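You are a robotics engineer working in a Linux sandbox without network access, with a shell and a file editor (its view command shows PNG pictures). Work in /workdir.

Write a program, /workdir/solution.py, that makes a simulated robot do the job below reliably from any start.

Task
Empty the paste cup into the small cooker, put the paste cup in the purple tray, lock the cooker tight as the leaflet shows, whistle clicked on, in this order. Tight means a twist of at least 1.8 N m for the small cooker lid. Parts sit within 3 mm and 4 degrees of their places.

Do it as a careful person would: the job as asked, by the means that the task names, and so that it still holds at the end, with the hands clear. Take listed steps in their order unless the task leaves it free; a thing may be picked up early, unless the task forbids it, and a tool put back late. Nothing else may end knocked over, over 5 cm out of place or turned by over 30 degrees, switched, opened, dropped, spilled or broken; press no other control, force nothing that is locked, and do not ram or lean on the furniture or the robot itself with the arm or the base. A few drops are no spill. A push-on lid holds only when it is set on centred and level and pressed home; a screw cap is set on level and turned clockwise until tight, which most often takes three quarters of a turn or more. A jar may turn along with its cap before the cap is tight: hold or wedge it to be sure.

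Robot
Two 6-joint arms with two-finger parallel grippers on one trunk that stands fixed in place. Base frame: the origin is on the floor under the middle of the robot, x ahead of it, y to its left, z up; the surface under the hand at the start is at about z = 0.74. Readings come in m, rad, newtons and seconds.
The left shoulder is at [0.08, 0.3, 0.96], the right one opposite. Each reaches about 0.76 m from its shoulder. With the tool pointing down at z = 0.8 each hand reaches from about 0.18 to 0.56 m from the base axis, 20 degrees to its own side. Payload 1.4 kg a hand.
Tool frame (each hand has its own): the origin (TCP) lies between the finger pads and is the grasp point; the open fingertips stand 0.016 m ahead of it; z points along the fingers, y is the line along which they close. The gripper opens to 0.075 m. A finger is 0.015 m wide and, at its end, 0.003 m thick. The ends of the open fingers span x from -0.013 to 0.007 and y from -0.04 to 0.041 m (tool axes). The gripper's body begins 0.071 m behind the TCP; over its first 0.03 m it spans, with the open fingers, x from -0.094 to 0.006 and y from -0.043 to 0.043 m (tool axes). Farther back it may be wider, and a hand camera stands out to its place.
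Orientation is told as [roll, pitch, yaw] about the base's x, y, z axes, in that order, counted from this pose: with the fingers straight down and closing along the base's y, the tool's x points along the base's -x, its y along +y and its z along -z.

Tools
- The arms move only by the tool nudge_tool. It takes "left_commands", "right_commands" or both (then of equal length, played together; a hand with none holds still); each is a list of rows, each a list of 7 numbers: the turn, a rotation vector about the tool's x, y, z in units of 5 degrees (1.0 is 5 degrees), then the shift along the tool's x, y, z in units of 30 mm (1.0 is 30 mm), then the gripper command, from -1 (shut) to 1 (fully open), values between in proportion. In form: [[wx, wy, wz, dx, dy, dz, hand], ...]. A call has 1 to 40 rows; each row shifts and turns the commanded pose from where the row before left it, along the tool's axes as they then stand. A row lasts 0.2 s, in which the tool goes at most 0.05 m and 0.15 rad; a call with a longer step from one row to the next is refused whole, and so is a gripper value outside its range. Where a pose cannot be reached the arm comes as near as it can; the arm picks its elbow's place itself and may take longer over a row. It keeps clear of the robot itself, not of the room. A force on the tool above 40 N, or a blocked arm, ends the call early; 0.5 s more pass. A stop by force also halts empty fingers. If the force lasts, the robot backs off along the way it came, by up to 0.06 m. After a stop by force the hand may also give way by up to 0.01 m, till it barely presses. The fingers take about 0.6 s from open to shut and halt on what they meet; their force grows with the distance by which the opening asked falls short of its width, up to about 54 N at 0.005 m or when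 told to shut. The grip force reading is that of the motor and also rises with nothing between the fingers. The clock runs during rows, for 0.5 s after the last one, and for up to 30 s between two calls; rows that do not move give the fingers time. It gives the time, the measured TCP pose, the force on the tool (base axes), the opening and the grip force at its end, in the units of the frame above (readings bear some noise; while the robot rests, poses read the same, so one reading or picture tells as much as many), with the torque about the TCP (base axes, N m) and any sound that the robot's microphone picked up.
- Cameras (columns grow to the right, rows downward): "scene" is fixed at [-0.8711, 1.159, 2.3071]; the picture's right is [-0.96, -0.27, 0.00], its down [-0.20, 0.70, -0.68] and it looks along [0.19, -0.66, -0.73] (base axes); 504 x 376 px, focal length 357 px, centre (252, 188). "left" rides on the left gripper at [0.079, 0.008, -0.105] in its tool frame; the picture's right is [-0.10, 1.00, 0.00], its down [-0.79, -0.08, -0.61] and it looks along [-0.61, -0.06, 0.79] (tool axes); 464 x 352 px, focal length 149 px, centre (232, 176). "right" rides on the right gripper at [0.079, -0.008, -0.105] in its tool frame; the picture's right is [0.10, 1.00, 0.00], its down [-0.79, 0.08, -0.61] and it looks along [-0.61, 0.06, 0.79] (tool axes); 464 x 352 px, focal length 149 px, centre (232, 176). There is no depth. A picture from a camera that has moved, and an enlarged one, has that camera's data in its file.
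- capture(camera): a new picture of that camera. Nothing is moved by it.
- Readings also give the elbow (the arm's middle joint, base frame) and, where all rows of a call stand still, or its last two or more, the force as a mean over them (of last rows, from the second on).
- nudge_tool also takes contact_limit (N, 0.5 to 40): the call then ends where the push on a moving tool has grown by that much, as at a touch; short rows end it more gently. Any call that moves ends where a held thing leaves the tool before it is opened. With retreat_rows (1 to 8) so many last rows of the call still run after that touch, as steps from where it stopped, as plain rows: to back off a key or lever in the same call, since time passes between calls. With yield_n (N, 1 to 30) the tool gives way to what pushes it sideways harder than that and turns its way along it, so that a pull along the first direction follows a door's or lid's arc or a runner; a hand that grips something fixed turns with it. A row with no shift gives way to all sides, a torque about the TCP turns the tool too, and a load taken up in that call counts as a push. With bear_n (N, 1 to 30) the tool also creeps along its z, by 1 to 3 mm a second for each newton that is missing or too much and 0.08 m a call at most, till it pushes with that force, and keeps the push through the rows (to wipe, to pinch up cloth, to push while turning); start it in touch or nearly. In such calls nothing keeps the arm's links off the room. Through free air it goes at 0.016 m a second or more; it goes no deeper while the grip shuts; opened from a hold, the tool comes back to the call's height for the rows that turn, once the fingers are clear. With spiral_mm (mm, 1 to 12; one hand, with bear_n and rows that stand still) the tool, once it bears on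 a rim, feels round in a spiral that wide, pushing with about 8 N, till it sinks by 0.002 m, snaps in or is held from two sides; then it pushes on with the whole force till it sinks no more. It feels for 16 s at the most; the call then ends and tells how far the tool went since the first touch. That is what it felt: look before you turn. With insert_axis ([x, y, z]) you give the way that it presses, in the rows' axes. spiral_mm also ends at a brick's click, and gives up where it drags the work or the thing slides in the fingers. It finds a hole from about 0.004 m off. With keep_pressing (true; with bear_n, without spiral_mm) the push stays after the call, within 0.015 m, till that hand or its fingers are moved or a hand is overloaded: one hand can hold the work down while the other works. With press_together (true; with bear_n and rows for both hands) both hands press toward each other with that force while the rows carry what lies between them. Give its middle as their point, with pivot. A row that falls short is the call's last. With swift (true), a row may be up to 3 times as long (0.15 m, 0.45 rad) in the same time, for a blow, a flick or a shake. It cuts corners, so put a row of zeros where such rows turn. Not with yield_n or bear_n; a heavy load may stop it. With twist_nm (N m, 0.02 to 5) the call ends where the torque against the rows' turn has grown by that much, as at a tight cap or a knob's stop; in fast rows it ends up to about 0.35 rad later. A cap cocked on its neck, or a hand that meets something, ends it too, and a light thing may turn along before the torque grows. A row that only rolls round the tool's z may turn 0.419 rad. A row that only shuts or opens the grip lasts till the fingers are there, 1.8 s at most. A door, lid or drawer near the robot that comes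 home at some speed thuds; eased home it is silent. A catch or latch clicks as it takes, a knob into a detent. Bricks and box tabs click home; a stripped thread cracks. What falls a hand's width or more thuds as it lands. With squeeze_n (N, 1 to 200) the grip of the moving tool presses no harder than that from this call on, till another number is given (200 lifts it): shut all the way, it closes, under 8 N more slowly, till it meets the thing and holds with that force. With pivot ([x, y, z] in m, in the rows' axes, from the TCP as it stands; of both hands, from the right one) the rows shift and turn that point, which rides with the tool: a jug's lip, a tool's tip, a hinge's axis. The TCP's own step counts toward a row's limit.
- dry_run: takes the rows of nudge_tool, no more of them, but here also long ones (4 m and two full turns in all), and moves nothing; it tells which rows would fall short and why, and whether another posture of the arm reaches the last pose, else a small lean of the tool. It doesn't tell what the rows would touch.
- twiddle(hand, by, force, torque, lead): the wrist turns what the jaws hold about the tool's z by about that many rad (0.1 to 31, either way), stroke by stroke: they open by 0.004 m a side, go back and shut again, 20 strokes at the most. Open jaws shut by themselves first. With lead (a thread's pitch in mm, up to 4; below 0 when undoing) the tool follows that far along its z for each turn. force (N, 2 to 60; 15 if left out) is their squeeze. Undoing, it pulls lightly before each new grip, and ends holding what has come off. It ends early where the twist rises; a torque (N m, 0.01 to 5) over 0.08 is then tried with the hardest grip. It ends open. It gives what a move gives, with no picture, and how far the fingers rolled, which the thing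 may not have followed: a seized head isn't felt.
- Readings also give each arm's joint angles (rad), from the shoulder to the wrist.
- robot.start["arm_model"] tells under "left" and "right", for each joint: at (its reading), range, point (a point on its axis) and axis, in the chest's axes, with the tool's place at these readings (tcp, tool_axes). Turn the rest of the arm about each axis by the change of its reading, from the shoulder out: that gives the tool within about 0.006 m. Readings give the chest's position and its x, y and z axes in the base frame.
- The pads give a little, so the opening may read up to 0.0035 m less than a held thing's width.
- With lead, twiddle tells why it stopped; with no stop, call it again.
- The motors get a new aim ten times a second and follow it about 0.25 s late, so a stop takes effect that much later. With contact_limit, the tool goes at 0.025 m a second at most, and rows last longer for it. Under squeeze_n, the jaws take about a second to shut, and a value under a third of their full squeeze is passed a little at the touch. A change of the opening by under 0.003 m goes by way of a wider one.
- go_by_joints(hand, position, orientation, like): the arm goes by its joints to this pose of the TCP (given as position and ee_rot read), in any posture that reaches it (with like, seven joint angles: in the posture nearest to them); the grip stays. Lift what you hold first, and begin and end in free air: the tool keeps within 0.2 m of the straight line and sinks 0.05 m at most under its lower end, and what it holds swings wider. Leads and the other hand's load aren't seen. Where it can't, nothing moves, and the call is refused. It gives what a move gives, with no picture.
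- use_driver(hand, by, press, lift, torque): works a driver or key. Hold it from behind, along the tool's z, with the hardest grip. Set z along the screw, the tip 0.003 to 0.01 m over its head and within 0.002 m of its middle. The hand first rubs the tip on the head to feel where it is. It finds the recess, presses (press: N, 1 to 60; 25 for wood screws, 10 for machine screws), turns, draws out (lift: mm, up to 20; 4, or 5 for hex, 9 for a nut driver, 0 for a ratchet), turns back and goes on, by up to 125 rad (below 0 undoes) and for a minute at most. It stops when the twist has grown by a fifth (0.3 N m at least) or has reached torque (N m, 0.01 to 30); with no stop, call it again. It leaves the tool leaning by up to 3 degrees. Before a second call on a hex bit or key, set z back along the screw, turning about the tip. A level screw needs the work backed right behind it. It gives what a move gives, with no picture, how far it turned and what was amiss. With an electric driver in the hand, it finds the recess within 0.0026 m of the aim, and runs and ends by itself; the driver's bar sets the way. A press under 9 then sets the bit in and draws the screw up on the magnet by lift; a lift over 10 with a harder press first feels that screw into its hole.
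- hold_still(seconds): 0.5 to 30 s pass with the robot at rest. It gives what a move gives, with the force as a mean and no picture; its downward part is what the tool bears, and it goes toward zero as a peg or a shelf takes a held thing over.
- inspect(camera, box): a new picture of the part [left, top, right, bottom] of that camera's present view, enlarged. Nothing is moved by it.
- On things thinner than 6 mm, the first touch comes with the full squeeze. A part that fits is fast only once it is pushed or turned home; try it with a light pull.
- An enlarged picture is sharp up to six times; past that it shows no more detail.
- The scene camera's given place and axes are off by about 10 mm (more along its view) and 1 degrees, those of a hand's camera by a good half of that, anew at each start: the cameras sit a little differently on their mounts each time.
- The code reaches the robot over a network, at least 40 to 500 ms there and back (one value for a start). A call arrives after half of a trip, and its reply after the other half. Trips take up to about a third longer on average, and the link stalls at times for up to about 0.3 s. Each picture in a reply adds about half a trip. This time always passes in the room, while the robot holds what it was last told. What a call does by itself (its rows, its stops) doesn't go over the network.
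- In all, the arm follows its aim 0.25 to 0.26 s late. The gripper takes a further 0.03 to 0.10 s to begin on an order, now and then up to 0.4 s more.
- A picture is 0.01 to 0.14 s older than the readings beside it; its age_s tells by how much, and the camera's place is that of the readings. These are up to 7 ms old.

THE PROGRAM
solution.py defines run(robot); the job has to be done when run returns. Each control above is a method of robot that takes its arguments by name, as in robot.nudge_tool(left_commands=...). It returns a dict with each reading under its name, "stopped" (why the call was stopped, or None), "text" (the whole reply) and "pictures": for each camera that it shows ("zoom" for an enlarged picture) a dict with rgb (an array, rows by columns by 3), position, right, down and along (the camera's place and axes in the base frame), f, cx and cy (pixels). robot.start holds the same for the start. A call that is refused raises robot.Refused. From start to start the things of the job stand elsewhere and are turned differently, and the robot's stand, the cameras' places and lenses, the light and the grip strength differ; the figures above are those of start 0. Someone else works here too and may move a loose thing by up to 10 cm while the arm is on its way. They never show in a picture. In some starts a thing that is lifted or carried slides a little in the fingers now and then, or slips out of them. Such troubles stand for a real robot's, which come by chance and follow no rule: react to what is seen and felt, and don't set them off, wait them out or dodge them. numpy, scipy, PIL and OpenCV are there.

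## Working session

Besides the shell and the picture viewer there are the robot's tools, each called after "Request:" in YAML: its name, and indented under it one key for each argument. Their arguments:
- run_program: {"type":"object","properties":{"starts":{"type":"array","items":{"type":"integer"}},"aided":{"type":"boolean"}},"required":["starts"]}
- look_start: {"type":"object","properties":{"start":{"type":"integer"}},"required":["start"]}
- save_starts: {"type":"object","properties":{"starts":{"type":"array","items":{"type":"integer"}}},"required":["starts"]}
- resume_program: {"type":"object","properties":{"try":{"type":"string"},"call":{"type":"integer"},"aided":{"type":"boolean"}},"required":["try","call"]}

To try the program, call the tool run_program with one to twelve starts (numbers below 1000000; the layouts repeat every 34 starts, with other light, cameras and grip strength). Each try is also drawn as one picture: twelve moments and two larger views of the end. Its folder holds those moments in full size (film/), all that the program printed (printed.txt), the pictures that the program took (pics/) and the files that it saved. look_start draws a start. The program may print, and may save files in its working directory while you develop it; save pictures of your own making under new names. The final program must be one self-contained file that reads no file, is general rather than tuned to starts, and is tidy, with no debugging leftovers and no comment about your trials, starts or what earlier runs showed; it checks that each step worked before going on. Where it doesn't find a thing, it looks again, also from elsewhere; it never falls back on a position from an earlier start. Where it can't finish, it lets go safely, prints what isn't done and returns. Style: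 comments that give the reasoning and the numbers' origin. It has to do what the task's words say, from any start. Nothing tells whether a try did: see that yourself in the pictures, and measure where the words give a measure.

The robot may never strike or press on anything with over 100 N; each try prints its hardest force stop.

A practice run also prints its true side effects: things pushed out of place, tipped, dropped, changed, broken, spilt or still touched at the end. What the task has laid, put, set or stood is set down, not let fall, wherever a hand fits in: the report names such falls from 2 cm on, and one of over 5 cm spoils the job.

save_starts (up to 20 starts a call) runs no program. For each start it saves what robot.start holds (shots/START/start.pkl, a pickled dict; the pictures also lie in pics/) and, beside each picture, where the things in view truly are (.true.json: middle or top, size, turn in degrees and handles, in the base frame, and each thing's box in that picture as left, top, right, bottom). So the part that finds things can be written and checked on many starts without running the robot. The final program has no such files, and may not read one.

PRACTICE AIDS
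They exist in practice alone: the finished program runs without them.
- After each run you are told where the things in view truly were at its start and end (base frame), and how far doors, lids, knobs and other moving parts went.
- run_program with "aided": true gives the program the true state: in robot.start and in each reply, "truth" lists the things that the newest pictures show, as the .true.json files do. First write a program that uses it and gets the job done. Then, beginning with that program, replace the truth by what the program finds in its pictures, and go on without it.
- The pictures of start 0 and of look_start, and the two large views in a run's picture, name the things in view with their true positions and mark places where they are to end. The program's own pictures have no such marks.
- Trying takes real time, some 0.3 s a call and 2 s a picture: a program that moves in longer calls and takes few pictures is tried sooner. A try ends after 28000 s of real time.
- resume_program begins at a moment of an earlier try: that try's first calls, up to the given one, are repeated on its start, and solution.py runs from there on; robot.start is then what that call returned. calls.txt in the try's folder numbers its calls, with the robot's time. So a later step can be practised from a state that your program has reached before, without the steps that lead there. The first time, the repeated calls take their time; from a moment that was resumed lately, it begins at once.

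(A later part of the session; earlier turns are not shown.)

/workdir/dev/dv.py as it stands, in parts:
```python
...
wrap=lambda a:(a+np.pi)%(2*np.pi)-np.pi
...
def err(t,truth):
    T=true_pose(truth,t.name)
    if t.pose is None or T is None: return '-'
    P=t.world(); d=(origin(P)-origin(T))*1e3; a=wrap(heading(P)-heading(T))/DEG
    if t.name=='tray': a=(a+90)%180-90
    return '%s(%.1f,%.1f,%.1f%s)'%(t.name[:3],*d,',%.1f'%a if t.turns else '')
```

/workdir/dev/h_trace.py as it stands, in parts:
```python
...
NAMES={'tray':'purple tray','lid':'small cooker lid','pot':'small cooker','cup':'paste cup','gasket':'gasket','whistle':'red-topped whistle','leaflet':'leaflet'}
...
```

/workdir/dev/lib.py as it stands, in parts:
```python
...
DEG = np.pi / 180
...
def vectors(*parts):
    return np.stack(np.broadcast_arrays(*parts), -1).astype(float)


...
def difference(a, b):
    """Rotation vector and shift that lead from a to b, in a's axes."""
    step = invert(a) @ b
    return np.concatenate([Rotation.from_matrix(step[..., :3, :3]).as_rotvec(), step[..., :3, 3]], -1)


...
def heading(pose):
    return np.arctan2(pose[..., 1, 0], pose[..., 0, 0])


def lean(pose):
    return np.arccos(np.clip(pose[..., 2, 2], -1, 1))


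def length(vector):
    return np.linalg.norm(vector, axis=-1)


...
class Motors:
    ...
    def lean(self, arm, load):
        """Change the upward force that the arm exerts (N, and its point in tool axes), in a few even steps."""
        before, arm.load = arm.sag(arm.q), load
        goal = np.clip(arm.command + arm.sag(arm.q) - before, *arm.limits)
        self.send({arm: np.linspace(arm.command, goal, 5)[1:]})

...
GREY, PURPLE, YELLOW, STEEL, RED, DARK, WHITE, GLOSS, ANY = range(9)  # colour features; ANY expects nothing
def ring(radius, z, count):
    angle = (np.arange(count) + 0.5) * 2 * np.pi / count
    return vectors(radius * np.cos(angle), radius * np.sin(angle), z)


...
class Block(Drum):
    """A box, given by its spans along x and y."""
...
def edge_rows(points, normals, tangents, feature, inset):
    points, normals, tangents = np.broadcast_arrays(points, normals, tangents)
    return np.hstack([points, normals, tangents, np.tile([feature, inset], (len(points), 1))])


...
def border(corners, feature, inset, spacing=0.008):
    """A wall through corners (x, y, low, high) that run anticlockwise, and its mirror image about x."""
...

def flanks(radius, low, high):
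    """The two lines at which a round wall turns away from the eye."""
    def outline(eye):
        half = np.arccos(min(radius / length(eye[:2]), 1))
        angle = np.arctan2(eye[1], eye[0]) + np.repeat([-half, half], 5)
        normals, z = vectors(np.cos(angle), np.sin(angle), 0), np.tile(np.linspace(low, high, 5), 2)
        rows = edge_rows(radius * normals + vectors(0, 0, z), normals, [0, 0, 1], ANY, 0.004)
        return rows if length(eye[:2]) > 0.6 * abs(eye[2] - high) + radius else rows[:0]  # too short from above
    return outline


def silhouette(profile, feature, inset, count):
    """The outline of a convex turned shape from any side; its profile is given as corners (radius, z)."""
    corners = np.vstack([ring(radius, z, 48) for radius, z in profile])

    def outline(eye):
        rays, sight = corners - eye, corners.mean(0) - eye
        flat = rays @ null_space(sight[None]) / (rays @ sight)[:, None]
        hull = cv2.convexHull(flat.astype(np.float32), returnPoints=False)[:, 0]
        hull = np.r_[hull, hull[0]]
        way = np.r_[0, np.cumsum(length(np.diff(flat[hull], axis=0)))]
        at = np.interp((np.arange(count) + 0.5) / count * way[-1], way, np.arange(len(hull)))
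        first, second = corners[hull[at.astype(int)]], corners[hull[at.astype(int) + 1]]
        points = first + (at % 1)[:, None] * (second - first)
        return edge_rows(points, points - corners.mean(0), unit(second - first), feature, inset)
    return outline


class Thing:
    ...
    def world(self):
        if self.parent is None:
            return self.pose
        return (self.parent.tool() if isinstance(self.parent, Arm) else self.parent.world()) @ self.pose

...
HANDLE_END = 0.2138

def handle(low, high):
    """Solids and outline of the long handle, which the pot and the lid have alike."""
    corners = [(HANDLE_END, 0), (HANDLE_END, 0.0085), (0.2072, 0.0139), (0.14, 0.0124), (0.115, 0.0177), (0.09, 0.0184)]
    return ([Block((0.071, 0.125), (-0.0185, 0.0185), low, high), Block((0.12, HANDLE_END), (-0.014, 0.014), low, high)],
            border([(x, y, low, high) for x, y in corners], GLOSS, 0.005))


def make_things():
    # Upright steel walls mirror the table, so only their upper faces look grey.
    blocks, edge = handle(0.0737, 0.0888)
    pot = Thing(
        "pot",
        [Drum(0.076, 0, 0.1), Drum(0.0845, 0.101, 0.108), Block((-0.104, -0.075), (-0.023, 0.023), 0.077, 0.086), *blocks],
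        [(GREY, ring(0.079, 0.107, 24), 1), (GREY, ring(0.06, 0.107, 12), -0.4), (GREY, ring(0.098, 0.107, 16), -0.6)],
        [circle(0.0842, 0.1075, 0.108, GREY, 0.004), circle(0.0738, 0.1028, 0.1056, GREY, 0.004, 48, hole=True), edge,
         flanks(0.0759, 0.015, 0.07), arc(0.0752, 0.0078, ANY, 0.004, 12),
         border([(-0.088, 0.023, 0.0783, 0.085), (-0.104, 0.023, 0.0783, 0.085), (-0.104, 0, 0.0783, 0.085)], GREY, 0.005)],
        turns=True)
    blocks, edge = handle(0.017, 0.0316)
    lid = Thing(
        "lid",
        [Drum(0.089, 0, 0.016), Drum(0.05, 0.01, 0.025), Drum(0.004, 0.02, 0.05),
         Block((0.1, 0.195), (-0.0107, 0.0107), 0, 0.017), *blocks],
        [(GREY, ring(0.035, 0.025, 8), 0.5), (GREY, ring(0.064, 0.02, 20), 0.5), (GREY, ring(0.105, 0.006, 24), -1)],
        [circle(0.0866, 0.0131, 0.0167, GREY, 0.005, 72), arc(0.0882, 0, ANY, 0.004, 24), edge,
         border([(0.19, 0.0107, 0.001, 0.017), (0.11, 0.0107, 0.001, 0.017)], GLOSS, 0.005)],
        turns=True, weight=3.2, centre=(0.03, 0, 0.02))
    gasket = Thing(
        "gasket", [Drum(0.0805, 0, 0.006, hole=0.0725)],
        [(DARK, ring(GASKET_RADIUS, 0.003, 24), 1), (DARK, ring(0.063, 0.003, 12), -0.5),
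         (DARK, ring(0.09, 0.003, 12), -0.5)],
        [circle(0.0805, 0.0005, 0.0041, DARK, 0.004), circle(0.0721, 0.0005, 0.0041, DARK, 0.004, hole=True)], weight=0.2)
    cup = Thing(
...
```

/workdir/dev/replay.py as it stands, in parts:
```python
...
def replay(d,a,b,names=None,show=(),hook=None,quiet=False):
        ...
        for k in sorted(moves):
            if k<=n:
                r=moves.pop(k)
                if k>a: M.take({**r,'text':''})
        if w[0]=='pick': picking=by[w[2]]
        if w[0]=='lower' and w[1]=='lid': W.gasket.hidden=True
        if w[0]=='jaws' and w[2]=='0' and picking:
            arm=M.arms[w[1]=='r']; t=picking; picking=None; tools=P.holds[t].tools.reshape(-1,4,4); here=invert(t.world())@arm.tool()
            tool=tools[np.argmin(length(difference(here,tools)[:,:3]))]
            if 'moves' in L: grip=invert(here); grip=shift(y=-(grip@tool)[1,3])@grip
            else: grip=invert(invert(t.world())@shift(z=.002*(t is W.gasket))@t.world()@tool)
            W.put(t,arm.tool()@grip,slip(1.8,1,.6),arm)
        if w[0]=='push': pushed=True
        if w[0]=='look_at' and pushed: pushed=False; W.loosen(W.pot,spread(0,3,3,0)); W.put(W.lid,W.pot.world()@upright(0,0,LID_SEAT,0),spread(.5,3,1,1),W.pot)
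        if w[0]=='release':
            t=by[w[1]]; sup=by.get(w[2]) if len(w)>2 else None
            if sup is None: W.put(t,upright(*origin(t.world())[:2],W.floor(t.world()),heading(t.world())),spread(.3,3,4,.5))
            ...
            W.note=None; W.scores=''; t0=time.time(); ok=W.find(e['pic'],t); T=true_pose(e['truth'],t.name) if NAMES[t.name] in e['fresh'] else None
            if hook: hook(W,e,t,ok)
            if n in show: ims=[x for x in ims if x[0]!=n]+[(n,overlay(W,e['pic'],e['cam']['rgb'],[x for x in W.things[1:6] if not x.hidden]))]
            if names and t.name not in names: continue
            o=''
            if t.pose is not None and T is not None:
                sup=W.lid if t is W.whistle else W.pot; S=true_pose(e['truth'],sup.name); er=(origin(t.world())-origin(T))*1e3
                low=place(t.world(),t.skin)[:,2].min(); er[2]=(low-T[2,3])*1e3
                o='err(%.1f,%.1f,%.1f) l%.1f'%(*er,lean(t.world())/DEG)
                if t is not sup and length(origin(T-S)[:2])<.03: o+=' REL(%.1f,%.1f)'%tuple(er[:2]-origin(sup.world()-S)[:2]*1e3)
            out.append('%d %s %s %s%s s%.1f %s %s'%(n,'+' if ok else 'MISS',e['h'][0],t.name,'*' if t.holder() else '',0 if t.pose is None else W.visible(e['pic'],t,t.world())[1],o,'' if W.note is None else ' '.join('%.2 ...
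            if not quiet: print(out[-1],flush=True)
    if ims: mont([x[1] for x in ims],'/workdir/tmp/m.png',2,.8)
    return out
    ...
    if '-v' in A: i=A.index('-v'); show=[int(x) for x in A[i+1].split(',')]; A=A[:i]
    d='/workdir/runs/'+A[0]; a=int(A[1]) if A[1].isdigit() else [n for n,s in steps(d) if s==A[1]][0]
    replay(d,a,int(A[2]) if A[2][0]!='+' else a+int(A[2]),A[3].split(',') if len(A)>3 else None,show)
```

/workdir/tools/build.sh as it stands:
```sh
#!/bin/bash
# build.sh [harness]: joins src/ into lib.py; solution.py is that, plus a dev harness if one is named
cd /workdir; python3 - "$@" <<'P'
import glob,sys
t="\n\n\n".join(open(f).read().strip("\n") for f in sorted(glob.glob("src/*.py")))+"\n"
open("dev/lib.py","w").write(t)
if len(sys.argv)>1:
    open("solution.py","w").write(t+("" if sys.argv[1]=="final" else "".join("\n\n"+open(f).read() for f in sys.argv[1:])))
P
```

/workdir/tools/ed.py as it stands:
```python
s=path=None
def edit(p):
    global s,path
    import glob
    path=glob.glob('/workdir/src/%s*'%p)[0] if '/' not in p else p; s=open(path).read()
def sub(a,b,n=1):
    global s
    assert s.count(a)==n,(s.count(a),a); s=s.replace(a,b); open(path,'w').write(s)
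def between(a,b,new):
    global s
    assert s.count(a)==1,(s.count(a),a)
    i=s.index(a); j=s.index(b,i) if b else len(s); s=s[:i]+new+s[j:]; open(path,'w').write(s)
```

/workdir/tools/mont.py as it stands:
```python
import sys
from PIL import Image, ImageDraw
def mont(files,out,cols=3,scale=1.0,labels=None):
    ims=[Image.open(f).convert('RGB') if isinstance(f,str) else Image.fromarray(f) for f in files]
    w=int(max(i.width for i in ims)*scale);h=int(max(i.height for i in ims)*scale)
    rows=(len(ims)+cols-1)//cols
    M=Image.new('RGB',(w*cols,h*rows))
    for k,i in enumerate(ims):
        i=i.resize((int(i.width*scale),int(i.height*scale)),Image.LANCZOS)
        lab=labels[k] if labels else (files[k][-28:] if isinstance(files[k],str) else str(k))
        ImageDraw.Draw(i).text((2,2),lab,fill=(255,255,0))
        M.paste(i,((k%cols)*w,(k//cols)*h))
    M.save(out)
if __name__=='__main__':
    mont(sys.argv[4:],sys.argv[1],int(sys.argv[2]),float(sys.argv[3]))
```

View /workdir/tmp/m.png

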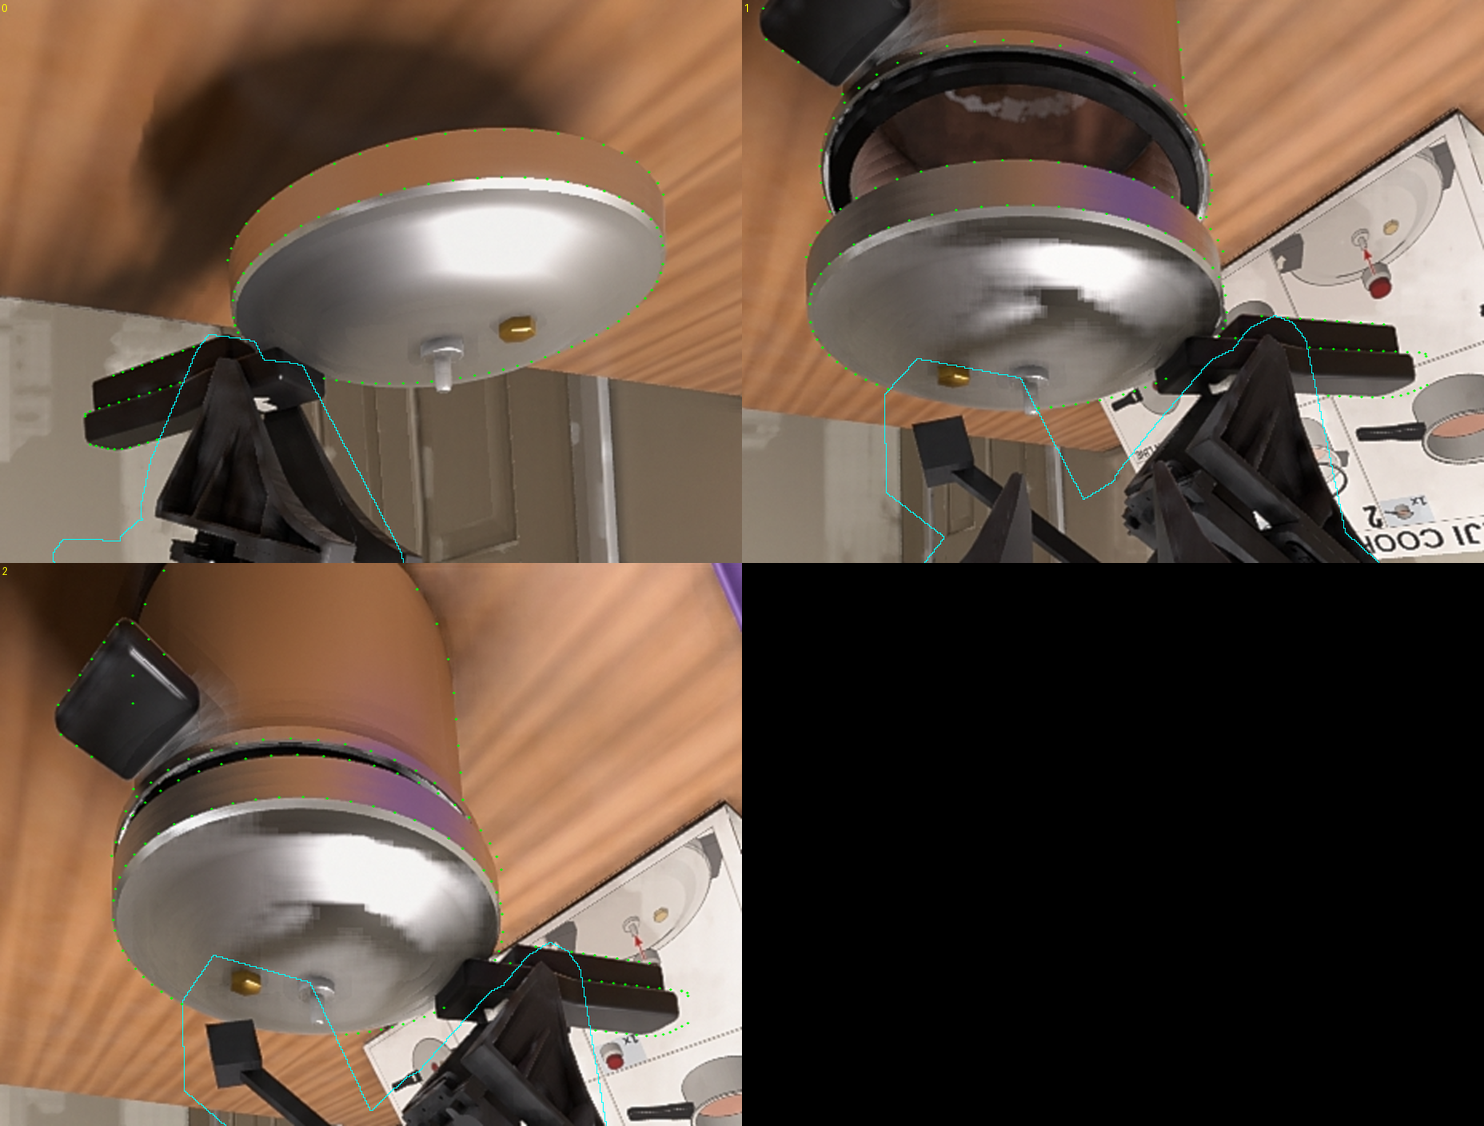

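```bash
cd /workdir && cat > tmp/p2.py <<'E'
from ed import *
edit('30')
between('def flanks(radius, low, high):','def silhouette(',
'''def flanks(xs, ys, low, high, feature=ANY):
    """The two upright lines at which a wall through some points turns away from the eye."""
    corners = vectors(xs, ys, 0)
    middle = corners.mean(0)

    def outline(eye):
        rays, sight = (corners - eye)[:, :2], (middle - eye)[:2]
        angle = np.arctan2(rays @ [-sight[1], sight[0]], rays @ sight)
        points = corners[np.repeat([angle.argmin(), angle.argmax()], 5)]
        rows = edge_rows(points + vectors(0, 0, np.tile(np.linspace(low, high, 5), 2)), points - middle, [0, 0, 1], feature, 0.004)
        return rows if length(rays).min() > 0.6 * abs(eye[2] - high) else rows[:0]  # too short from above
    return outline


''')
sub('flanks(0.0759, 0.015, 0.07)','flanks(*ring(0.0759, 0, 120).T[:2], 0.015, 0.07)')
between('def handle(low, high):','def make_things',
'''def handle(low, high):
    """Solids and outlines of the long handle, which the pot and the lid have alike."""
    corners = np.array([(HANDLE_END, 0), (HANDLE_END, 0.0085), (0.2072, 0.0139), (0.14, 0.0124), (0.115, 0.0177), (0.09, 0.0184)])
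    ends = flanks(*np.vstack([corners, corners * [1, -1]]).T, low + 0.003, high - 0.003, GLOSS)

    def tip(eye):
        rows = ends(eye)
        return rows[rows[:, 0] > 0.2]
    return ([Block((0.071, 0.125), (-0.0185, 0.0185), low, high), Block((0.12, HANDLE_END), (-0.014, 0.014), low, high)],
            [border([(x, y, low, high) for x, y in corners], GLOSS, 0.005), tip])


''')
sub('blocks, edge = handle','blocks, edges = handle',2)
sub('hole=True), edge,','hole=True), *edges,')
sub('0.004, 24), edge,','0.004, 24), *edges,')
edit('/workdir/dev/replay.py')
sub("o='err(%.1f,%.1f,%.1f) l%.1f'%(*er,lean(t.world())/DEG)","o='err(%.1f,%.1f,%.1f) l%.1f/%s'%(*er,lean(t.world())/DEG,e['truth'][NAMES[t.name]].get('tilt'))+(' y%.1f'%(wrap(2*(heading(t.world())-heading(T)))/DEG/2) if t.turns else '')")
E
PYTHONPATH=tools python3 tmp/p2.py && tools/build.sh && (python3 dev/replay.py 029_start14 67 132 lid,pot -v 78,100,103,132 > tmp/a.txt &  python3 dev/replay.py 029_start3 60 108 gasket,pot > tmp/b.txt; wait); cat tmp/a.txt; echo; cat tmp/b.txt
```

```text
69 + r lid s0.7 err(4.6,2.3,-0.7) l0.1/0 y0.1 0.95/0.77 0.90/0.74 !4 [41, 43] 0.4s
71 + r lid s0.6 err(5.2,1.8,-0.6) l0.1/0 y0.6 0.91/0.72 1.00/0.69 !4 [40, 42] 0.5s
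78 + l lid* s0.7 err(4.0,4.6,2.5) l1.3/1 y0.4 0.93/0.84 0.97/0.22 !1 [32, 32, 32] 0.7s
85 + r lid s0.9 err(6.8,2.9,-0.1) l0.1/0 y-0.2 1.00/0.93 0.96/0.84 !0 [48, 48] 0.6s
88 + r lid s0.4 err(6.0,3.3,-0.1) l0.1/0 y-0.1 1.00/1.01 0.95/1.09 !4 [53] 0.3s
90 + r lid s0.5 err(5.7,3.3,-0.2) l0.1/0 y0.1 0.93/0.95 1.00/0.54 !2 [38, 38] 0.3s
99 + l pot s0.3 err(0.4,3.3,-0.5) l0.1/0 y-0.1 0.81/0.86 !2 [35] 0.3s
100 + l lid* s0.7 err(1.0,2.8,2.6) l1.5/2 y1.0 REL(0.4,-1.0) 0.85/0.64 0.71/0.20 !1 [26, 26, 27] 1.0s
103 + l pot s0.2 err(0.6,3.5,-0.5) l0.1/0 y-0.7 0.78/0.26 !11 [28] 0.4s
103 + l lid* s0.7 err(1.4,3.5,0.2) l0.6/0 y0.5 REL(0.7,0.1) 0.88/0.71 0.62/0.16 !1 [29, 30, 30] 0.6s
108 + l pot s0.7 err(0.2,4.0,-0.5) l0.1/0 y-0.5 0.87/0.81 0.98/0.67 !4 [34, 35] 0.4s
111 + l pot s0.3 err(0.0,4.0,-0.5) l0.1/0 y-0.3 0.76/0.79 !1 [29] 0.3s
112 + l lid* s0.7 err(0.3,5.1,1.1) l0.5/1 y0.1 REL(0.4,1.0) 0.86/0.64 0.76/0.19 !0 [28, 29, 28] 0.7s
114 + l pot s0.2 err(0.3,4.0,-0.6) l0.1/0 y-0.8 0.87/0.18 !8 [32] 0.3s
114 + l lid* s0.7 err(0.7,5.0,1.0) l0.6/0 y0.4 REL(0.2,0.7) 0.87/0.72 0.62/0.17 !3 [28, 30, 30] 0.6s
119 + l pot s0.7 err(0.2,4.4,-0.6) l0.1/0 y-0.7 0.86/0.80 0.96/0.68 !2 [35, 35] 0.5s
122 + l pot s0.3 err(0.1,4.2,-0.5) l0.1/0 y-0.4 0.71/0.82 !2 [34] 0.2s
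123 + l lid* s0.7 err(0.2,3.6,1.4) l0.3/1 y-0.3 REL(0.1,-0.5) 0.92/0.65 1.00/0.21 !1 [28, 28, 27] 0.6s
127 + l pot s0.2 err(0.5,4.1,-0.5) l0.1/0 y-0.8 0.94/0.49 !8 [40] 0.2s
127 + l lid* s0.7 err(0.4,5.2,1.1) l2.8/3 y-0.5 REL(-0.1,1.1) 0.94/0.74 0.97/0.17 !0 [32, 32, 31] 0.9s
129 + l pot s0.2 err(0.7,4.0,-0.5) l0.1/0 y-0.9 0.94/0.55 !1 [41] 0.1s
129 + l lid* s0.7 err(1.4,4.0,1.5) l2.7/3 y0.3 REL(0.6,-0.1) 0.91/0.71 0.95/0.17 !1 [31, 31, 30] 0.6s
132 + l lid* s0.7 err(-0.2,4.1,5.5) l3.7/4 y-0.2 REL(-0.9,0.0) 0.96/0.80 0.97/0.19 !2 [20, 32, 32] 0.9s
132 MISS l pot s0.2 err(0.7,4.0,-0.5) l0.1/0 y-0.9  [] 0.2s

63 + r gasket s0.6 err(0.9,0.5,0.0) l0.2/0 0.97/0.72 !1 [53, 54] 0.3s
65 + r gasket s0.9 err(0.8,0.5,0.1) l0.2/0 0.88/0.86 !1 [40, 41] 0.3s
69 MISS r gasket* s0.1 err(-117.2,98.3,1.5) l2.5/3  [0, 0, 0] 0.1s
72 + l pot s0.7 err(0.3,-0.2,-0.5) l0.4/0 y-0.0 0.85/0.63 1.00/1.02 !0 [42, 41] 0.4s
73 MISS r gasket* s0.1 err(-62.2,139.2,-0.3) l1.1/1 REL(-62.7,139.4)  [0, 0, 0] 0.1s
76 + l pot s0.5 err(0.5,-0.2,-0.4) l0.3/0 y-0.0 0.70/0.60 0.95/0.97 !1 [32, 34] 0.4s
76 MISS l gasket* s0.7 err(-62.7,139.3,0.6) l1.5/2 REL(-63.2,139.5) 0.22/0.18 !3 [6, 7, 7] 0.5s
77 + r pot s0.4 err(0.6,-0.1,-0.4) l0.3/0 y0.3 0.82/0.39 1.00/1.24 !1 [28] 0.2s
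77 MISS r gasket* s0.8 err(-61.0,138.8,1.3) l1.5/2 REL(-61.7,138.9) 0.37/0.13 !0 [7, 11, 14] 0.4s
79 + l pot s0.6 err(0.2,0.0,-0.4) l0.3/0 y-0.0 0.68/0.66 0.97/0.97 !2 [35, 37] 0.6s
79 MISS l gasket* s0.8 err(-61.0,139.3,1.9) l1.4/2 REL(-61.3,139.3) 0.18/0.05 !0 [4, 5, 6] 0.5s
80 + r pot s0.5 err(0.3,0.1,-0.5) l0.3/0 y0.2 0.76/0.32 1.00/1.14 !3 [27, 29] 0.3s
80 MISS r gasket* s0.8 err(-60.5,139.3,2.4) l1.5/2 REL(-60.7,139.1) 0.46/0.14 !2 [8, 11, 16] 0.5s
84 MISS l gasket s0.8 err(-60.7,140.1,5.7) l0.3/1 REL(-61.0,140.0) 0.19/0.28 !1 [7, 10] 0.5s
84 + l pot s0.6 err(0.8,-0.2,-0.5) l0.3/0 y0.1 0.57/0.62 0.97/0.97 !3 [25, 27] 0.4s
85 MISS r gasket s1.0 err(-60.1,139.8,5.7) l0.3/1 REL(-60.8,140.1) 0.32/0.12 !1 [7, 6] 0.4s
85 + r pot s0.4 err(1.0,-0.1,-0.5) l0.4/0 y-0.1 0.62/0.62 !2 [22] 0.3s
89 + r pot s0.9 err(0.4,0.4,-0.6) l0.4/0 y0.2 0.77/0.71 0.98/0.89 !2 [32, 36] 0.5s
89 MISS r gasket s1.0 err(-60.4,140.5,5.7) l0.2/1 REL(-61.2,139.9) 0.28/0.10 !1 [5, 6] 0.5s
91 + r pot s0.4 err(0.7,0.6,-0.6) l0.4/0 y-0.0 0.81/0.82 !2 [27] 0.2s
91 MISS r gasket s0.8 err(-59.8,140.8,5.7) l0.2/1 REL(-60.5,140.3) 0.26/0.11 !2 [4, 7] 0.6s
93 MISS r gasket s0.2 err(-59.8,140.8,5.7) l0.2/1 REL(-60.4,140.3) 0.40/0.39 !1 [13] 0.1s
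97 + r gasket* s0.9 err(1.7,0.2,1.3) l2.4/2 REL(1.2,-0.2) 0.96/1.09 !6 [28, 40, 42] 0.5s
100 + l pot s0.7 err(0.5,0.5,-0.6) l0.4/0 y-0.0 0.80/0.58 0.98/1.03 !0 [40, 41] 0.3s
101 + r gasket* s0.9 err(0.9,-0.0,0.1) l0.3/0 REL(0.3,-0.5) 0.98/1.05 !1 [43, 43, 43] 0.6s
103 + l pot s0.7 err(1.0,0.5,-0.6) l0.4/0 y-0.1 0.78/0.71 1.00/1.07 !1 [38, 39] 0.4s
103 + l gasket* s0.6 err(1.3,-0.2,1.3) l1.4/2 REL(0.4,-0.7) 1.00/0.89 !0 [54, 55, 54] 0.4s
104 + r pot s0.4 err(0.9,0.1,-0.6) l0.4/0 y0.1 0.88/0.67 !2 [29] 0.3s
104 + r gasket* s0.8 err(1.4,0.4,1.2) l1.7/2 REL(0.4,0.4) 0.99/1.01 !1 [51, 51, 51] 0.5s
106 + l pot s0.7 err(0.9,0.1,-0.6) l0.4/0 y-0.1 0.74/0.69 1.00/1.07 !1 [38, 39] 0.4s
106 + l gasket* s0.5 err(1.7,-0.4,1.9) l1.7/2 REL(0.8,-0.6) 1.00/0.88 !1 [54, 55, 55] 0.4s
107 + r pot s0.4 err(1.0,-0.1,-0.6) l0.4/0 y0.0 0.85/0.66 !1 [30] 0.2s
107 + r gasket* s0.8 err(2.0,-0.3,1.3) l2.0/2 REL(1.0,-0.2) 0.99/1.01 !1 [52, 52, 52] 0.4s
```

```bash
cd /workdir && python3 - <<'E'
import sys; sys.path.insert(0,'tools')
from ed import *
edit('/workdir/dev/replay.py')
sub("np.argmin(length(difference(here,tools)[:,:3]))","np.argmin(length(difference(here,tools)*[1,1,1,5,5,5]))")
E
cat > dev/bench.py <<'E'
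"bench.py OUT run:from:to ...: replay, lines to OUT"
import sys; sys.path[:0]=['/workdir/dev']
from replay import *
with open(sys.argv[1],'w') as f:
    for a in sys.argv[2:]:
        d,x,y=a.split(':')
        for l in replay('/workdir/runs/'+d,int(x),int(y),quiet=True): print(d[2:3]+'/'+d.split('start')[1],l,file=f,flush=True)
E
cat > tools/bench.sh <<'E'
#!/bin/bash
cd /workdir; export OMP_NUM_THREADS=1 OPENBLAS_NUM_THREADS=1
python3 dev/bench.py tmp/b1.txt 029_start0:0:211 029_start3:0:108 029_start22:0:158 029_start14:0:132 &
python3 dev/bench.py tmp/b2.txt 029_start5:0:170 029_start6:0:125 029_start9:0:110 029_start1:0:203; wait
cat tmp/b1.txt tmp/b2.txt > tmp/bench.txt; wc -l tmp/bench.txt
E
chmod +x tools/bench.sh; time tools/bench.sh; awk '$3=="MISS" && substr($6,2)+0>0.45' tmp/bench.txt | cut -c1-130
```

```text
840 tmp/bench.txt
9/5 5 MISS l cup s0.8 err(11.7,3.7,-0.0) l0.0/0 0.38/0.03 !0 [7, 9] 0.2s
9/6 45 MISS l lid s0.7 err(1.7,-0.5,-0.6) l0.2/0 y0.2 0.60/0.51 0.12/0.14 !1 [14, 13] 0.3s
9/1 11 MISS r gasket s0.8 err(2.2,-0.1,0.3) l0.5/0 0.31/0.10 !1 [4, 6] 0.3s
9/1 45 MISS l lid s0.5 err(0.4,-0.7,-0.3) l0.1/0 y-0.4 0.15/0.54 0.73/0.58 !1 [23, 24] 0.2s
9/1 79 MISS l gasket* s0.9 err(-180.1,-2.4,280.1) l18.8/4 0.53/0.13 !0 [9, 9, 11] 0.4s
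9/1 81 MISS l gasket* s0.9 err(7.4,1.2,94.6) l8.0/4 0.49/0.16 !1 [8, 8, 13] 0.3s
9/1 128 MISS l gasket* s0.8 err(0.8,-6.7,109.5) l1.4/0 REL(1.1,-7.9) 0.39/0.18 !1 [9, 10, 9] 0.4s
real	2m6.647s
user	3m53.925s
sys	0m4.822s
```

```bash
cd /workdir && grep -E "cup" tmp/bench.txt | awk '$2<32' | cut -c1-110 | head -90; grep -E "\*.*REL" tmp/bench.txt | awk '{print $1,$2,$4,$5,$7,$8,$9,$10}' | sed -E 's/ [0-9.]+\/[0-9.-]+$//; s/ err\([^)]*\)//' | awk '{k=$1 $4; if(k!=p) printf "\n%s %s:",$1,$4; p=k; s=$0; sub(/.*REL/,"",s); printf " %s%s",$3,s}' | cut -c1-400
```

```text
9/0 4 + r cup s0.9 err(2.4,0.6,-0.0) l0.0/0 0.92/0.41 !0  0.2s
9/0 6 + r cup s0.8 err(1.1,0.3,-0.1) l0.1/0 0.96/0.97 !4 [44, 45] 0.2s
9/0 8 + r cup s0.9 err(1.4,0.1,-0.1) l0.1/0 1.00/0.40 !1 [26, 27] 0.2s
9/0 13 + r cup* s0.4 err(2.5,-0.1,-0.3) l0.6/0 0.92/0.26 !0 [19, 17, 16] 0.2s
9/0 17 + r cup* s0.4 err(-1.3,18.7,5.1) l29.6/30 0.96/0.36 !0 [25, 29, 30] 0.2s
9/0 25 + r cup* s0.4 err(-0.5,2.1,-0.4) l0.4/1 0.96/0.35 !0 [24, 25, 27] 0.2s
9/0 30 + r cup* s0.4 err(-1.6,4.1,1.3) l2.0/1 1.00/0.36 !2 [21, 28, 30] 0.2s
9/3 4 + r cup s0.9 err(2.6,-0.9,-0.0) l0.1/0 0.91/0.51 !0  0.2s
9/3 5 + l cup s0.5 err(3.0,1.0,-0.2) l0.1/0 1.00/0.30 !6 [30, 32] 0.1s
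9/3 7 + r cup s0.9 err(6.0,2.7,-0.2) l0.5/0 0.82/0.65 !1 [28, 35] 0.2s
9/3 9 + r cup s0.9 err(6.0,2.6,-0.1) l0.5/0 0.97/0.34 !0 [27, 27] 0.2s
9/3 14 + r cup* s0.4 err(6.1,1.7,2.0) l0.4/1 0.88/0.25 !1 [17, 17, 17] 0.2s
9/3 18 + r cup* s0.4 err(4.1,-11.6,5.3) l27.1/28 0.96/0.32 !0 [26, 25, 26] 0.2s
9/3 26 + r cup* s0.4 err(4.5,3.9,2.1) l0.9/1 0.84/0.28 !0 [19, 20, 20] 0.2s
9/3 30 + r cup* s0.4 err(2.0,6.5,0.3) l3.2/2 0.84/0.23 !0 [16, 21, 23] 0.2s
9/22 4 + r cup s0.9 err(5.6,-1.2,-0.0) l0.0/0 0.92/0.73 !0  0.2s
9/22 5 + l cup s0.6 err(4.3,1.8,-0.1) l0.1/0 0.83/0.22 !2 [20, 21] 0.2s
9/22 7 + r cup s0.8 err(1.1,1.2,-0.1) l0.2/0 0.96/0.75 !1 [48, 47] 0.2s
9/22 9 + r cup s0.9 err(1.2,1.0,-0.1) l0.2/0 1.00/0.22 !1 [22, 26] 0.2s
9/22 14 + r cup s0.9 err(0.8,1.3,-0.1) l0.2/0 0.93/0.70 !0 [42, 42] 0.2s
9/22 16 + r cup s0.8 err(0.6,1.0,-0.1) l0.2/0 0.98/0.69 !0 [45, 45] 0.2s
9/22 18 + r cup s0.9 err(0.5,1.0,-0.1) l0.2/0 1.00/0.25 !0 [24, 25] 0.2s
9/22 22 + r cup s0.9 err(0.3,0.9,-0.1) l0.2/0 0.92/0.72 !0 [41, 42] 0.2s
9/22 24 + r cup s0.8 err(0.4,0.6,-0.2) l0.3/0 0.98/0.72 !0 [44, 45] 0.2s
9/22 26 + r cup s0.9 err(0.6,0.5,-0.2) l0.3/0 1.00/0.24 !1 [25, 29] 0.2s
9/22 30 + r cup* s0.4 err(-1.4,2.3,2.1) l1.1/0 0.70/0.42 !5 [26, 30, 35] 0.2s
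9/14 4 + r cup s0.9 err(10.0,-4.4,-0.0) l0.0/0 0.95/0.50 !0  0.2s
9/14 5 + l cup s0.9 err(5.2,-5.9,-0.2) l0.3/0 0.83/0.61 !1 [25, 31] 0.1s
9/14 7 + l cup s0.8 err(4.3,-1.6,-0.1) l0.5/0 0.93/0.50 !1 [33, 38] 0.2s
9/14 9 + l cup s0.9 err(4.0,-1.6,-0.0) l0.7/0 1.00/0.69 !1 [37, 39] 0.2s
9/14 13 + l cup* s0.3 err(4.2,0.5,0.7) l1.6/1 1.00/0.47 !1 [39, 41, 41] 0.2s
9/14 17 + l cup* s0.3 err(-4.7,-11.5,4.8) l30.0/30 1.00/0.39 !1 [25, 33, 34] 0.2s
9/14 25 + l cup* s0.3 err(3.8,3.5,1.3) l1.1/2 1.00/0.28 !0 [23, 28, 28] 0.2s
9/14 29 + l cup* s0.3 err(3.4,5.1,3.9) l0.4/2 0.95/0.27 !0 [21, 20, 21] 0.2s
9/5 4 + r cup s0.9 err(11.7,3.7,-0.0) l0.0/0 0.92/0.61 !2  0.2s
9/5 5 MISS l cup s0.8 err(11.7,3.7,-0.0) l0.0/0 0.38/0.03 !0 [7, 9] 0.2s
9/5 7 + r cup s0.9 err(1.9,-2.0,-0.1) l0.1/0 0.96/0.78 !1 [37, 37] 0.2s
9/5 9 + r cup s1.0 err(1.6,-1.9,-0.1) l0.1/0 1.00/0.41 !1 [23, 24] 0.2s
9/5 13 + r cup* s0.4 err(2.1,-1.8,1.1) l0.2/0 0.96/0.17 !2 [17, 18, 24] 0.2s
9/5 17 + r cup* s0.4 err(-1.7,12.6,4.6) l27.7/26 0.87/0.34 !1 [20, 30, 30] 0.2s
9/5 25 + r cup* s0.4 err(0.9,-3.6,1.4) l4.8/6 0.71/0.47 !3 [30, 34, 35] 0.2s
9/5 30 + r cup* s0.4 err(3.7,9.1,10.5) l2.6/3 0.83/0.13 !1 [14, 17, 17] 0.2s
9/6 4 + r cup s0.9 err(3.5,-0.3,-0.0) l0.0/0 0.93/0.49 !0  0.2s
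9/6 5 + l cup s0.6 err(6.3,-1.4,-0.1) l0.1/0 0.93/0.33 !1 [22, 23] 0.2s
9/6 7 + r cup s0.9 err(3.4,-1.3,-0.1) l0.1/0 0.98/0.81 !4 [37, 39] 0.2s
9/6 9 + l cup s1.0 err(2.6,-0.7,-0.2) l0.1/0 0.93/0.53 !2 [27, 30] 0.2s
9/6 12 + l cup s0.9 err(2.4,-0.8,-0.2) l0.1/0 0.93/0.53 !0 [31, 34] 0.2s
9/6 14 + l cup s1.0 err(2.7,-1.2,-0.2) l0.2/0 0.98/0.62 !3 [33, 36] 0.2s
9/6 18 + l cup* s0.4 err(2.9,0.1,1.4) l2.1/1 1.00/0.53 !2 [41, 43, 43] 0.2s
9/6 22 + l cup* s0.4 err(-8.7,-9.0,4.4) l30.5/30 0.92/0.23 !1 [14, 24, 23] 0.2s
9/6 30 + l cup* s0.4 err(3.8,3.8,-0.9) l2.5/1 0.96/0.41 !2 [30, 34, 34] 0.2s
9/9 4 + r cup s0.9 err(5.0,2.9,-0.0) l0.0/0 0.95/0.63 !0  0.2s
9/9 5 + l cup s0.3 err(4.4,-0.5,-0.2) l0.1/0 0.70/0.34 !2 [23] 0.1s
9/9 7 + r cup s0.9 err(2.2,-0.6,-0.3) l0.2/0 0.98/0.75 !2 [39, 38] 0.2s
9/9 9 + r cup s1.0 err(2.6,-1.1,-0.3) l0.2/0 0.97/0.35 !1 [26, 28] 0.2s
9/9 13 + r cup* s0.4 err(2.0,-0.5,0.3) l1.0/0 1.00/0.31 !1 [34, 33, 34] 0.2s
9/9 17 + r cup* s0.4 err(-0.8,14.6,7.7) l30.2/29 0.96/0.31 !2 [18, 26, 27] 0.2s
9/9 25 + r cup* s0.3 err(2.5,-1.5,2.6) l3.9/5 0.95/0.51 !5 [29, 41, 44] 0.2s
9/9 30 + r cup* s0.2 err(4.2,8.7,13.2) l2.7/4 1.00/0.21 !6 [2, 24, 23] 0.2s
9/1 4 + r cup s0.9 err(-1.1,4.8,-0.0) l0.0/0 0.93/0.63 !0  0.2s
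9/1 5 + l cup s0.5 err(-0.2,0.3,0.3) l0.1/0 0.83/0.51 !8 [20, 24] 0.1s
9/1 7 + r cup s0.9 err(-0.9,0.2,0.2) l0.1/0 0.81/0.66 !1 [27, 31] 0.2s
9/1 9 + l cup s0.7 err(-1.7,-1.3,0.3) l0.1/0 0.89/0.44 !1 [35, 35] 0.1s
9/1 11 + r cup s0.9 err(-0.9,-1.6,0.2) l0.2/0 0.86/0.70 !2 [29, 34] 0.2s
9/1 13 + r cup s0.9 err(-0.4,-1.4,0.3) l0.1/0 0.93/0.64 !6 [41, 44] 0.2s
9/1 17 + r cup* s0.3 err(-0.7,-1.4,0.5) l1.5/0 0.95/0.17 !2 [19, 21, 24] 0.2s
9/1 22 + r cup* s0.5 err(-7.8,13.0,8.3) l30.0/33 0.97/0.31 !2 [14, 23, 24] 0.2s
9/1 30 + r cup* s0.5 err(-0.0,-2.1,2.3) l2.4/4 0.97/0.33 !3 [21, 23, 24] 0.2s

9/0 gasket*: r(-1.0,1.7) l(-0.4,-0.0) r(-0.8,1.2) l(-1.0,0.3) r(-0.9,0.7) r(-0.5,-0.1) l(-0.4,0.2) r(-0.3,0.9) l(-0.5,-0.1) r(-0.2,0.2)
9/0 lid*: l(-0.3,-0.8) l(0.5,0.1) l(0.1,0.3) l(-0.6,0.5) l(-0.4,-0.4)
9/0 whistle*: r(1.2,-0.9) l(1.5,0.5) [0, r(0.8,0.9) r(2.2,0.5) l(-2.4,2.1) [0, r(0.4,0.9) l(4.0,1.6) [0, r(2.5,1.8) l(2.9,2.3) [0, r(2.9,2.4)
9/3 gasket*: r(-1.0,0.0) l(-0.3,-1.9) r(0.6,-0.3) l(-0.5,-1.0) r(-0.1,-0.7) r(0.9,-1.4) r(0.0,-1.6) l(0.2,-1.4) r(0.2,-0.0) l(0.6,-1.0) r(0.8,-0.7)
9/22 gasket*: r(-1.5,6.6) l(-0.7,0.1) r(-0.2,1.0) r(-0.3,0.4) l(-1.3,0.1) r(-0.1,0.8)
9/22 lid*: l(1.7,1.6) l(1.2,0.4) l(-0.1,0.1)
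9/14 gasket*: l(-0.3,0.4) r(1.1,-0.5) l(0.6,-0.5) r(0.8,0.1) l(0.6,0.1)
9/14 lid*: l(0.4,-0.6) l(0.7,0.1) l(0.8,0.0) l(0.6,-0.4) l(0.3,-0.5) l(-0.0,1.1) l(0.7,-0.1) l(-0.8,-0.0)
9/5 gasket*: r(0.5,3.0) l(-0.4,-1.3) r(-0.8,-0.2) l(-1.6,-0.7) r(-0.4,-0.0)
9/5 lid*: l(-0.6,-0.9) l(-0.1,-0.1) l(0.2,-0.0) l(0.2,-0.8) l(-0.7,-0.5)
9/5 whistle*: r(6.4,3.1) l(7.5,3.7) [0, r(4.2,2.2) l(4.0,2.8) [0, r(3.5,2.5) l(4.6,3.1) [0, r(4.0,2.5)
9/6 gasket*: l(-1.0,0.1) r(-0.7,2.4) l(-0.8,1.3) r(-0.8,2.6) l(-0.5,1.6) r(-0.8,2.4) l(-0.1,1.6) r(-0.7,0.8) l(-0.2,1.0)
9/6 lid*: l(-0.1,2.0) l(0.4,2.3) l(0.0,2.0) l(-0.5,-0.8)
9/9 gasket*: r(-0.2,2.7) l(-0.5,-0.3) r(-0.6,0.9) l(-1.0,0.7) r(-0.7,1.0) l(-0.7,0.5) r(-0.1,0.9)
9/9 lid*: l(-0.6,-0.2) l(0.2,1.7) l(0.3,1.0) l(-0.3,-0.1)
9/1 gasket*: l(0.5,0.6) r(0.9,0.4) l(1.0,0.5) r(1.2,-0.3) l(1.4,-0.1) r(1.1,0.2) l(1.3,-0.1) r(-178.9,607.4) [0, l(1.1,-7.9) l(2.2,1.8) l(1.3,0.5) l(0.1,1.1) r(1.3,1.0) l(0.6,-0.3) r(0.8,-0.7) l(1.1,-0.3) r(1.0,0.2) l(1.1,0.3)
9/1 lid*: l(0.1,0.9) l(0.9,1.5) l(0.3,1.1)
```

```bash
cd /workdir && grep -E "^9/5 .*(whistle|lid)" tmp/bench.txt | awk '$2>=120' | cut -c5-120; cd runs; python3 ../tools/mont.py ../tmp/m.png 3 0.6 029_start5/v013.jpg 029_start5/v025.jpg 029_start5/v030.jpg 029_start9/v013.jpg 029_start9/v025.jpg 029_start9/v030.jpg
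```

```text
120 + r lid s0.9 err(2.6,4.1,-0.0) l0.2/0 y1.1 REL(-0.6,-0.0) 0.97/0.91 0.73/0.44 !4 [36, 37] 0.3s
122 + l lid s0.6 err(2.8,3.9,-0.5) l0.3/0 y1.2 REL(-0.2,1.1) 0.80/0.23 0.85/0.18 !1 [19, 20] 0.3s
122 + l whistle s0.9 err(-1.0,4.1,0.1) l0.3/0 0.94/0.90 !1 [35, 42] 0.2s
124 + l whistle s0.9 err(-0.2,3.5,-0.4) l0.4/0 1.00/0.77 !4 [41, 42] 0.2s
128 + l whistle* s0.6 err(0.2,2.7,-0.8) l2.6/1 0.95/0.61 !1 [30, 37, 40] 0.2s
132 + r lid s0.9 err(2.0,3.9,-0.6) l0.4/0 y0.6 REL(-0.4,0.8) 0.88/0.63 0.66/0.71 !1 [33, 34] 0.4s
133 + l whistle* s0.6 err(0.6,3.8,-1.9) l5.2/3 0.84/0.58 !0 [30, 32, 33] 0.2s
136 + r lid s0.4 err(1.8,3.7,-0.6) l0.4/0 y0.5 REL(-0.5,0.7) 0.81/0.63 !1 [35] 0.1s
137 + l whistle* s0.6 err(-1.5,4.0,-1.4) l11.0/9 0.78/0.68 !1 [33, 35, 35] 0.3s
145 MISS l lid s0.4 err(1.8,4.0,-0.7) l0.3/0 y0.5 REL(-0.9,-0.4) 0.85/0.67 0.33/0.10 !19 [17] 0.1s
145 + l whistle s1.0 err(1.7,11.2,0.0) l0.1/0 0.90/0.67 !1 [40, 40] 0.2s
148 + r whistle s0.9 err(2.0,10.6,-0.1) l0.1/0 0.80/0.82 !4 [31, 35] 0.2s
150 + r whistle s0.9 err(2.0,10.6,-0.2) l0.1/0 0.98/0.88 !1 [40, 40] 0.2s
154 + r whistle* s0.5 err(2.7,10.3,0.9) l2.8/2 1.00/0.62 !2 [36, 38, 33] 0.2s
157 + l lid s0.9 err(2.6,5.5,-0.9) l0.3/0 y0.1 REL(-1.3,0.7) 0.76/0.70 0.98/0.53 !8 [27, 30] 0.4s
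158 + r whistle* s0.5 err(9.0,8.6,3.2) l12.3/13 REL(6.4,3.1) 1.00/0.55 !1 [36, 38, 31] 0.2s
163 + l lid s0.8 err(2.6,5.5,-0.9) l0.3/0 y0.1 REL(-1.3,0.7) 0.92/0.68 0.89/0.54 !1 [34, 35] 0.3s
163 MISS l whistle* s0.0 err(10.1,9.3,2.0) l15.3/16 REL(7.5,3.7)  [0, 0, 0] 0.1s
164 + r lid s0.3 err(3.6,5.8,-1.0) l0.3/0 y0.0 REL(-1.0,0.8) 0.64/0.67 !5 [26] 0.2s
164 + r whistle* s0.5 err(7.8,8.0,-0.3) l15.1/16 REL(4.2,2.2) 1.00/0.52 !0 [36, 37, 39] 0.2s
166 + l lid s0.8 err(3.7,5.6,-1.0) l0.3/0 y0.0 REL(-1.0,0.6) 0.91/0.67 0.91/0.54 !1 [34, 35] 0.4s
166 MISS l whistle* s0.0 err(7.7,8.4,0.8) l15.5/17 REL(4.0,2.8)  [0, 0, 0] 0.1s
167 + r lid s0.3 err(3.3,5.7,-1.1) l0.4/0 y-0.1 REL(-1.3,0.7) 0.69/0.66 !2 [24] 0.2s
167 + r whistle* s0.5 err(6.8,8.2,0.2) l15.5/17 REL(3.5,2.5) 1.00/0.55 !0 [36, 36, 34] 0.2s
169 + l lid s0.8 err(3.4,5.9,-1.1) l0.4/0 y0.0 REL(-1.2,0.9) 0.90/0.68 0.93/0.54 !0 [35, 34] 0.3s
169 MISS l whistle* s0.0 err(8.0,9.1,1.3) l15.9/17 REL(4.6,3.1)  [0, 0, 0] 0.0s
170 + r lid s0.3 err(3.7,6.4,-1.1) l0.4/0 y-0.1 REL(-0.9,1.4) 0.65/0.67 !4 [23] 0.1s
170 + r whistle* s0.5 err(7.7,8.9,1.0) l15.8/17 REL(4.0,2.5) 0.97/0.51 !0 [34, 33, 38] 0.2s
```

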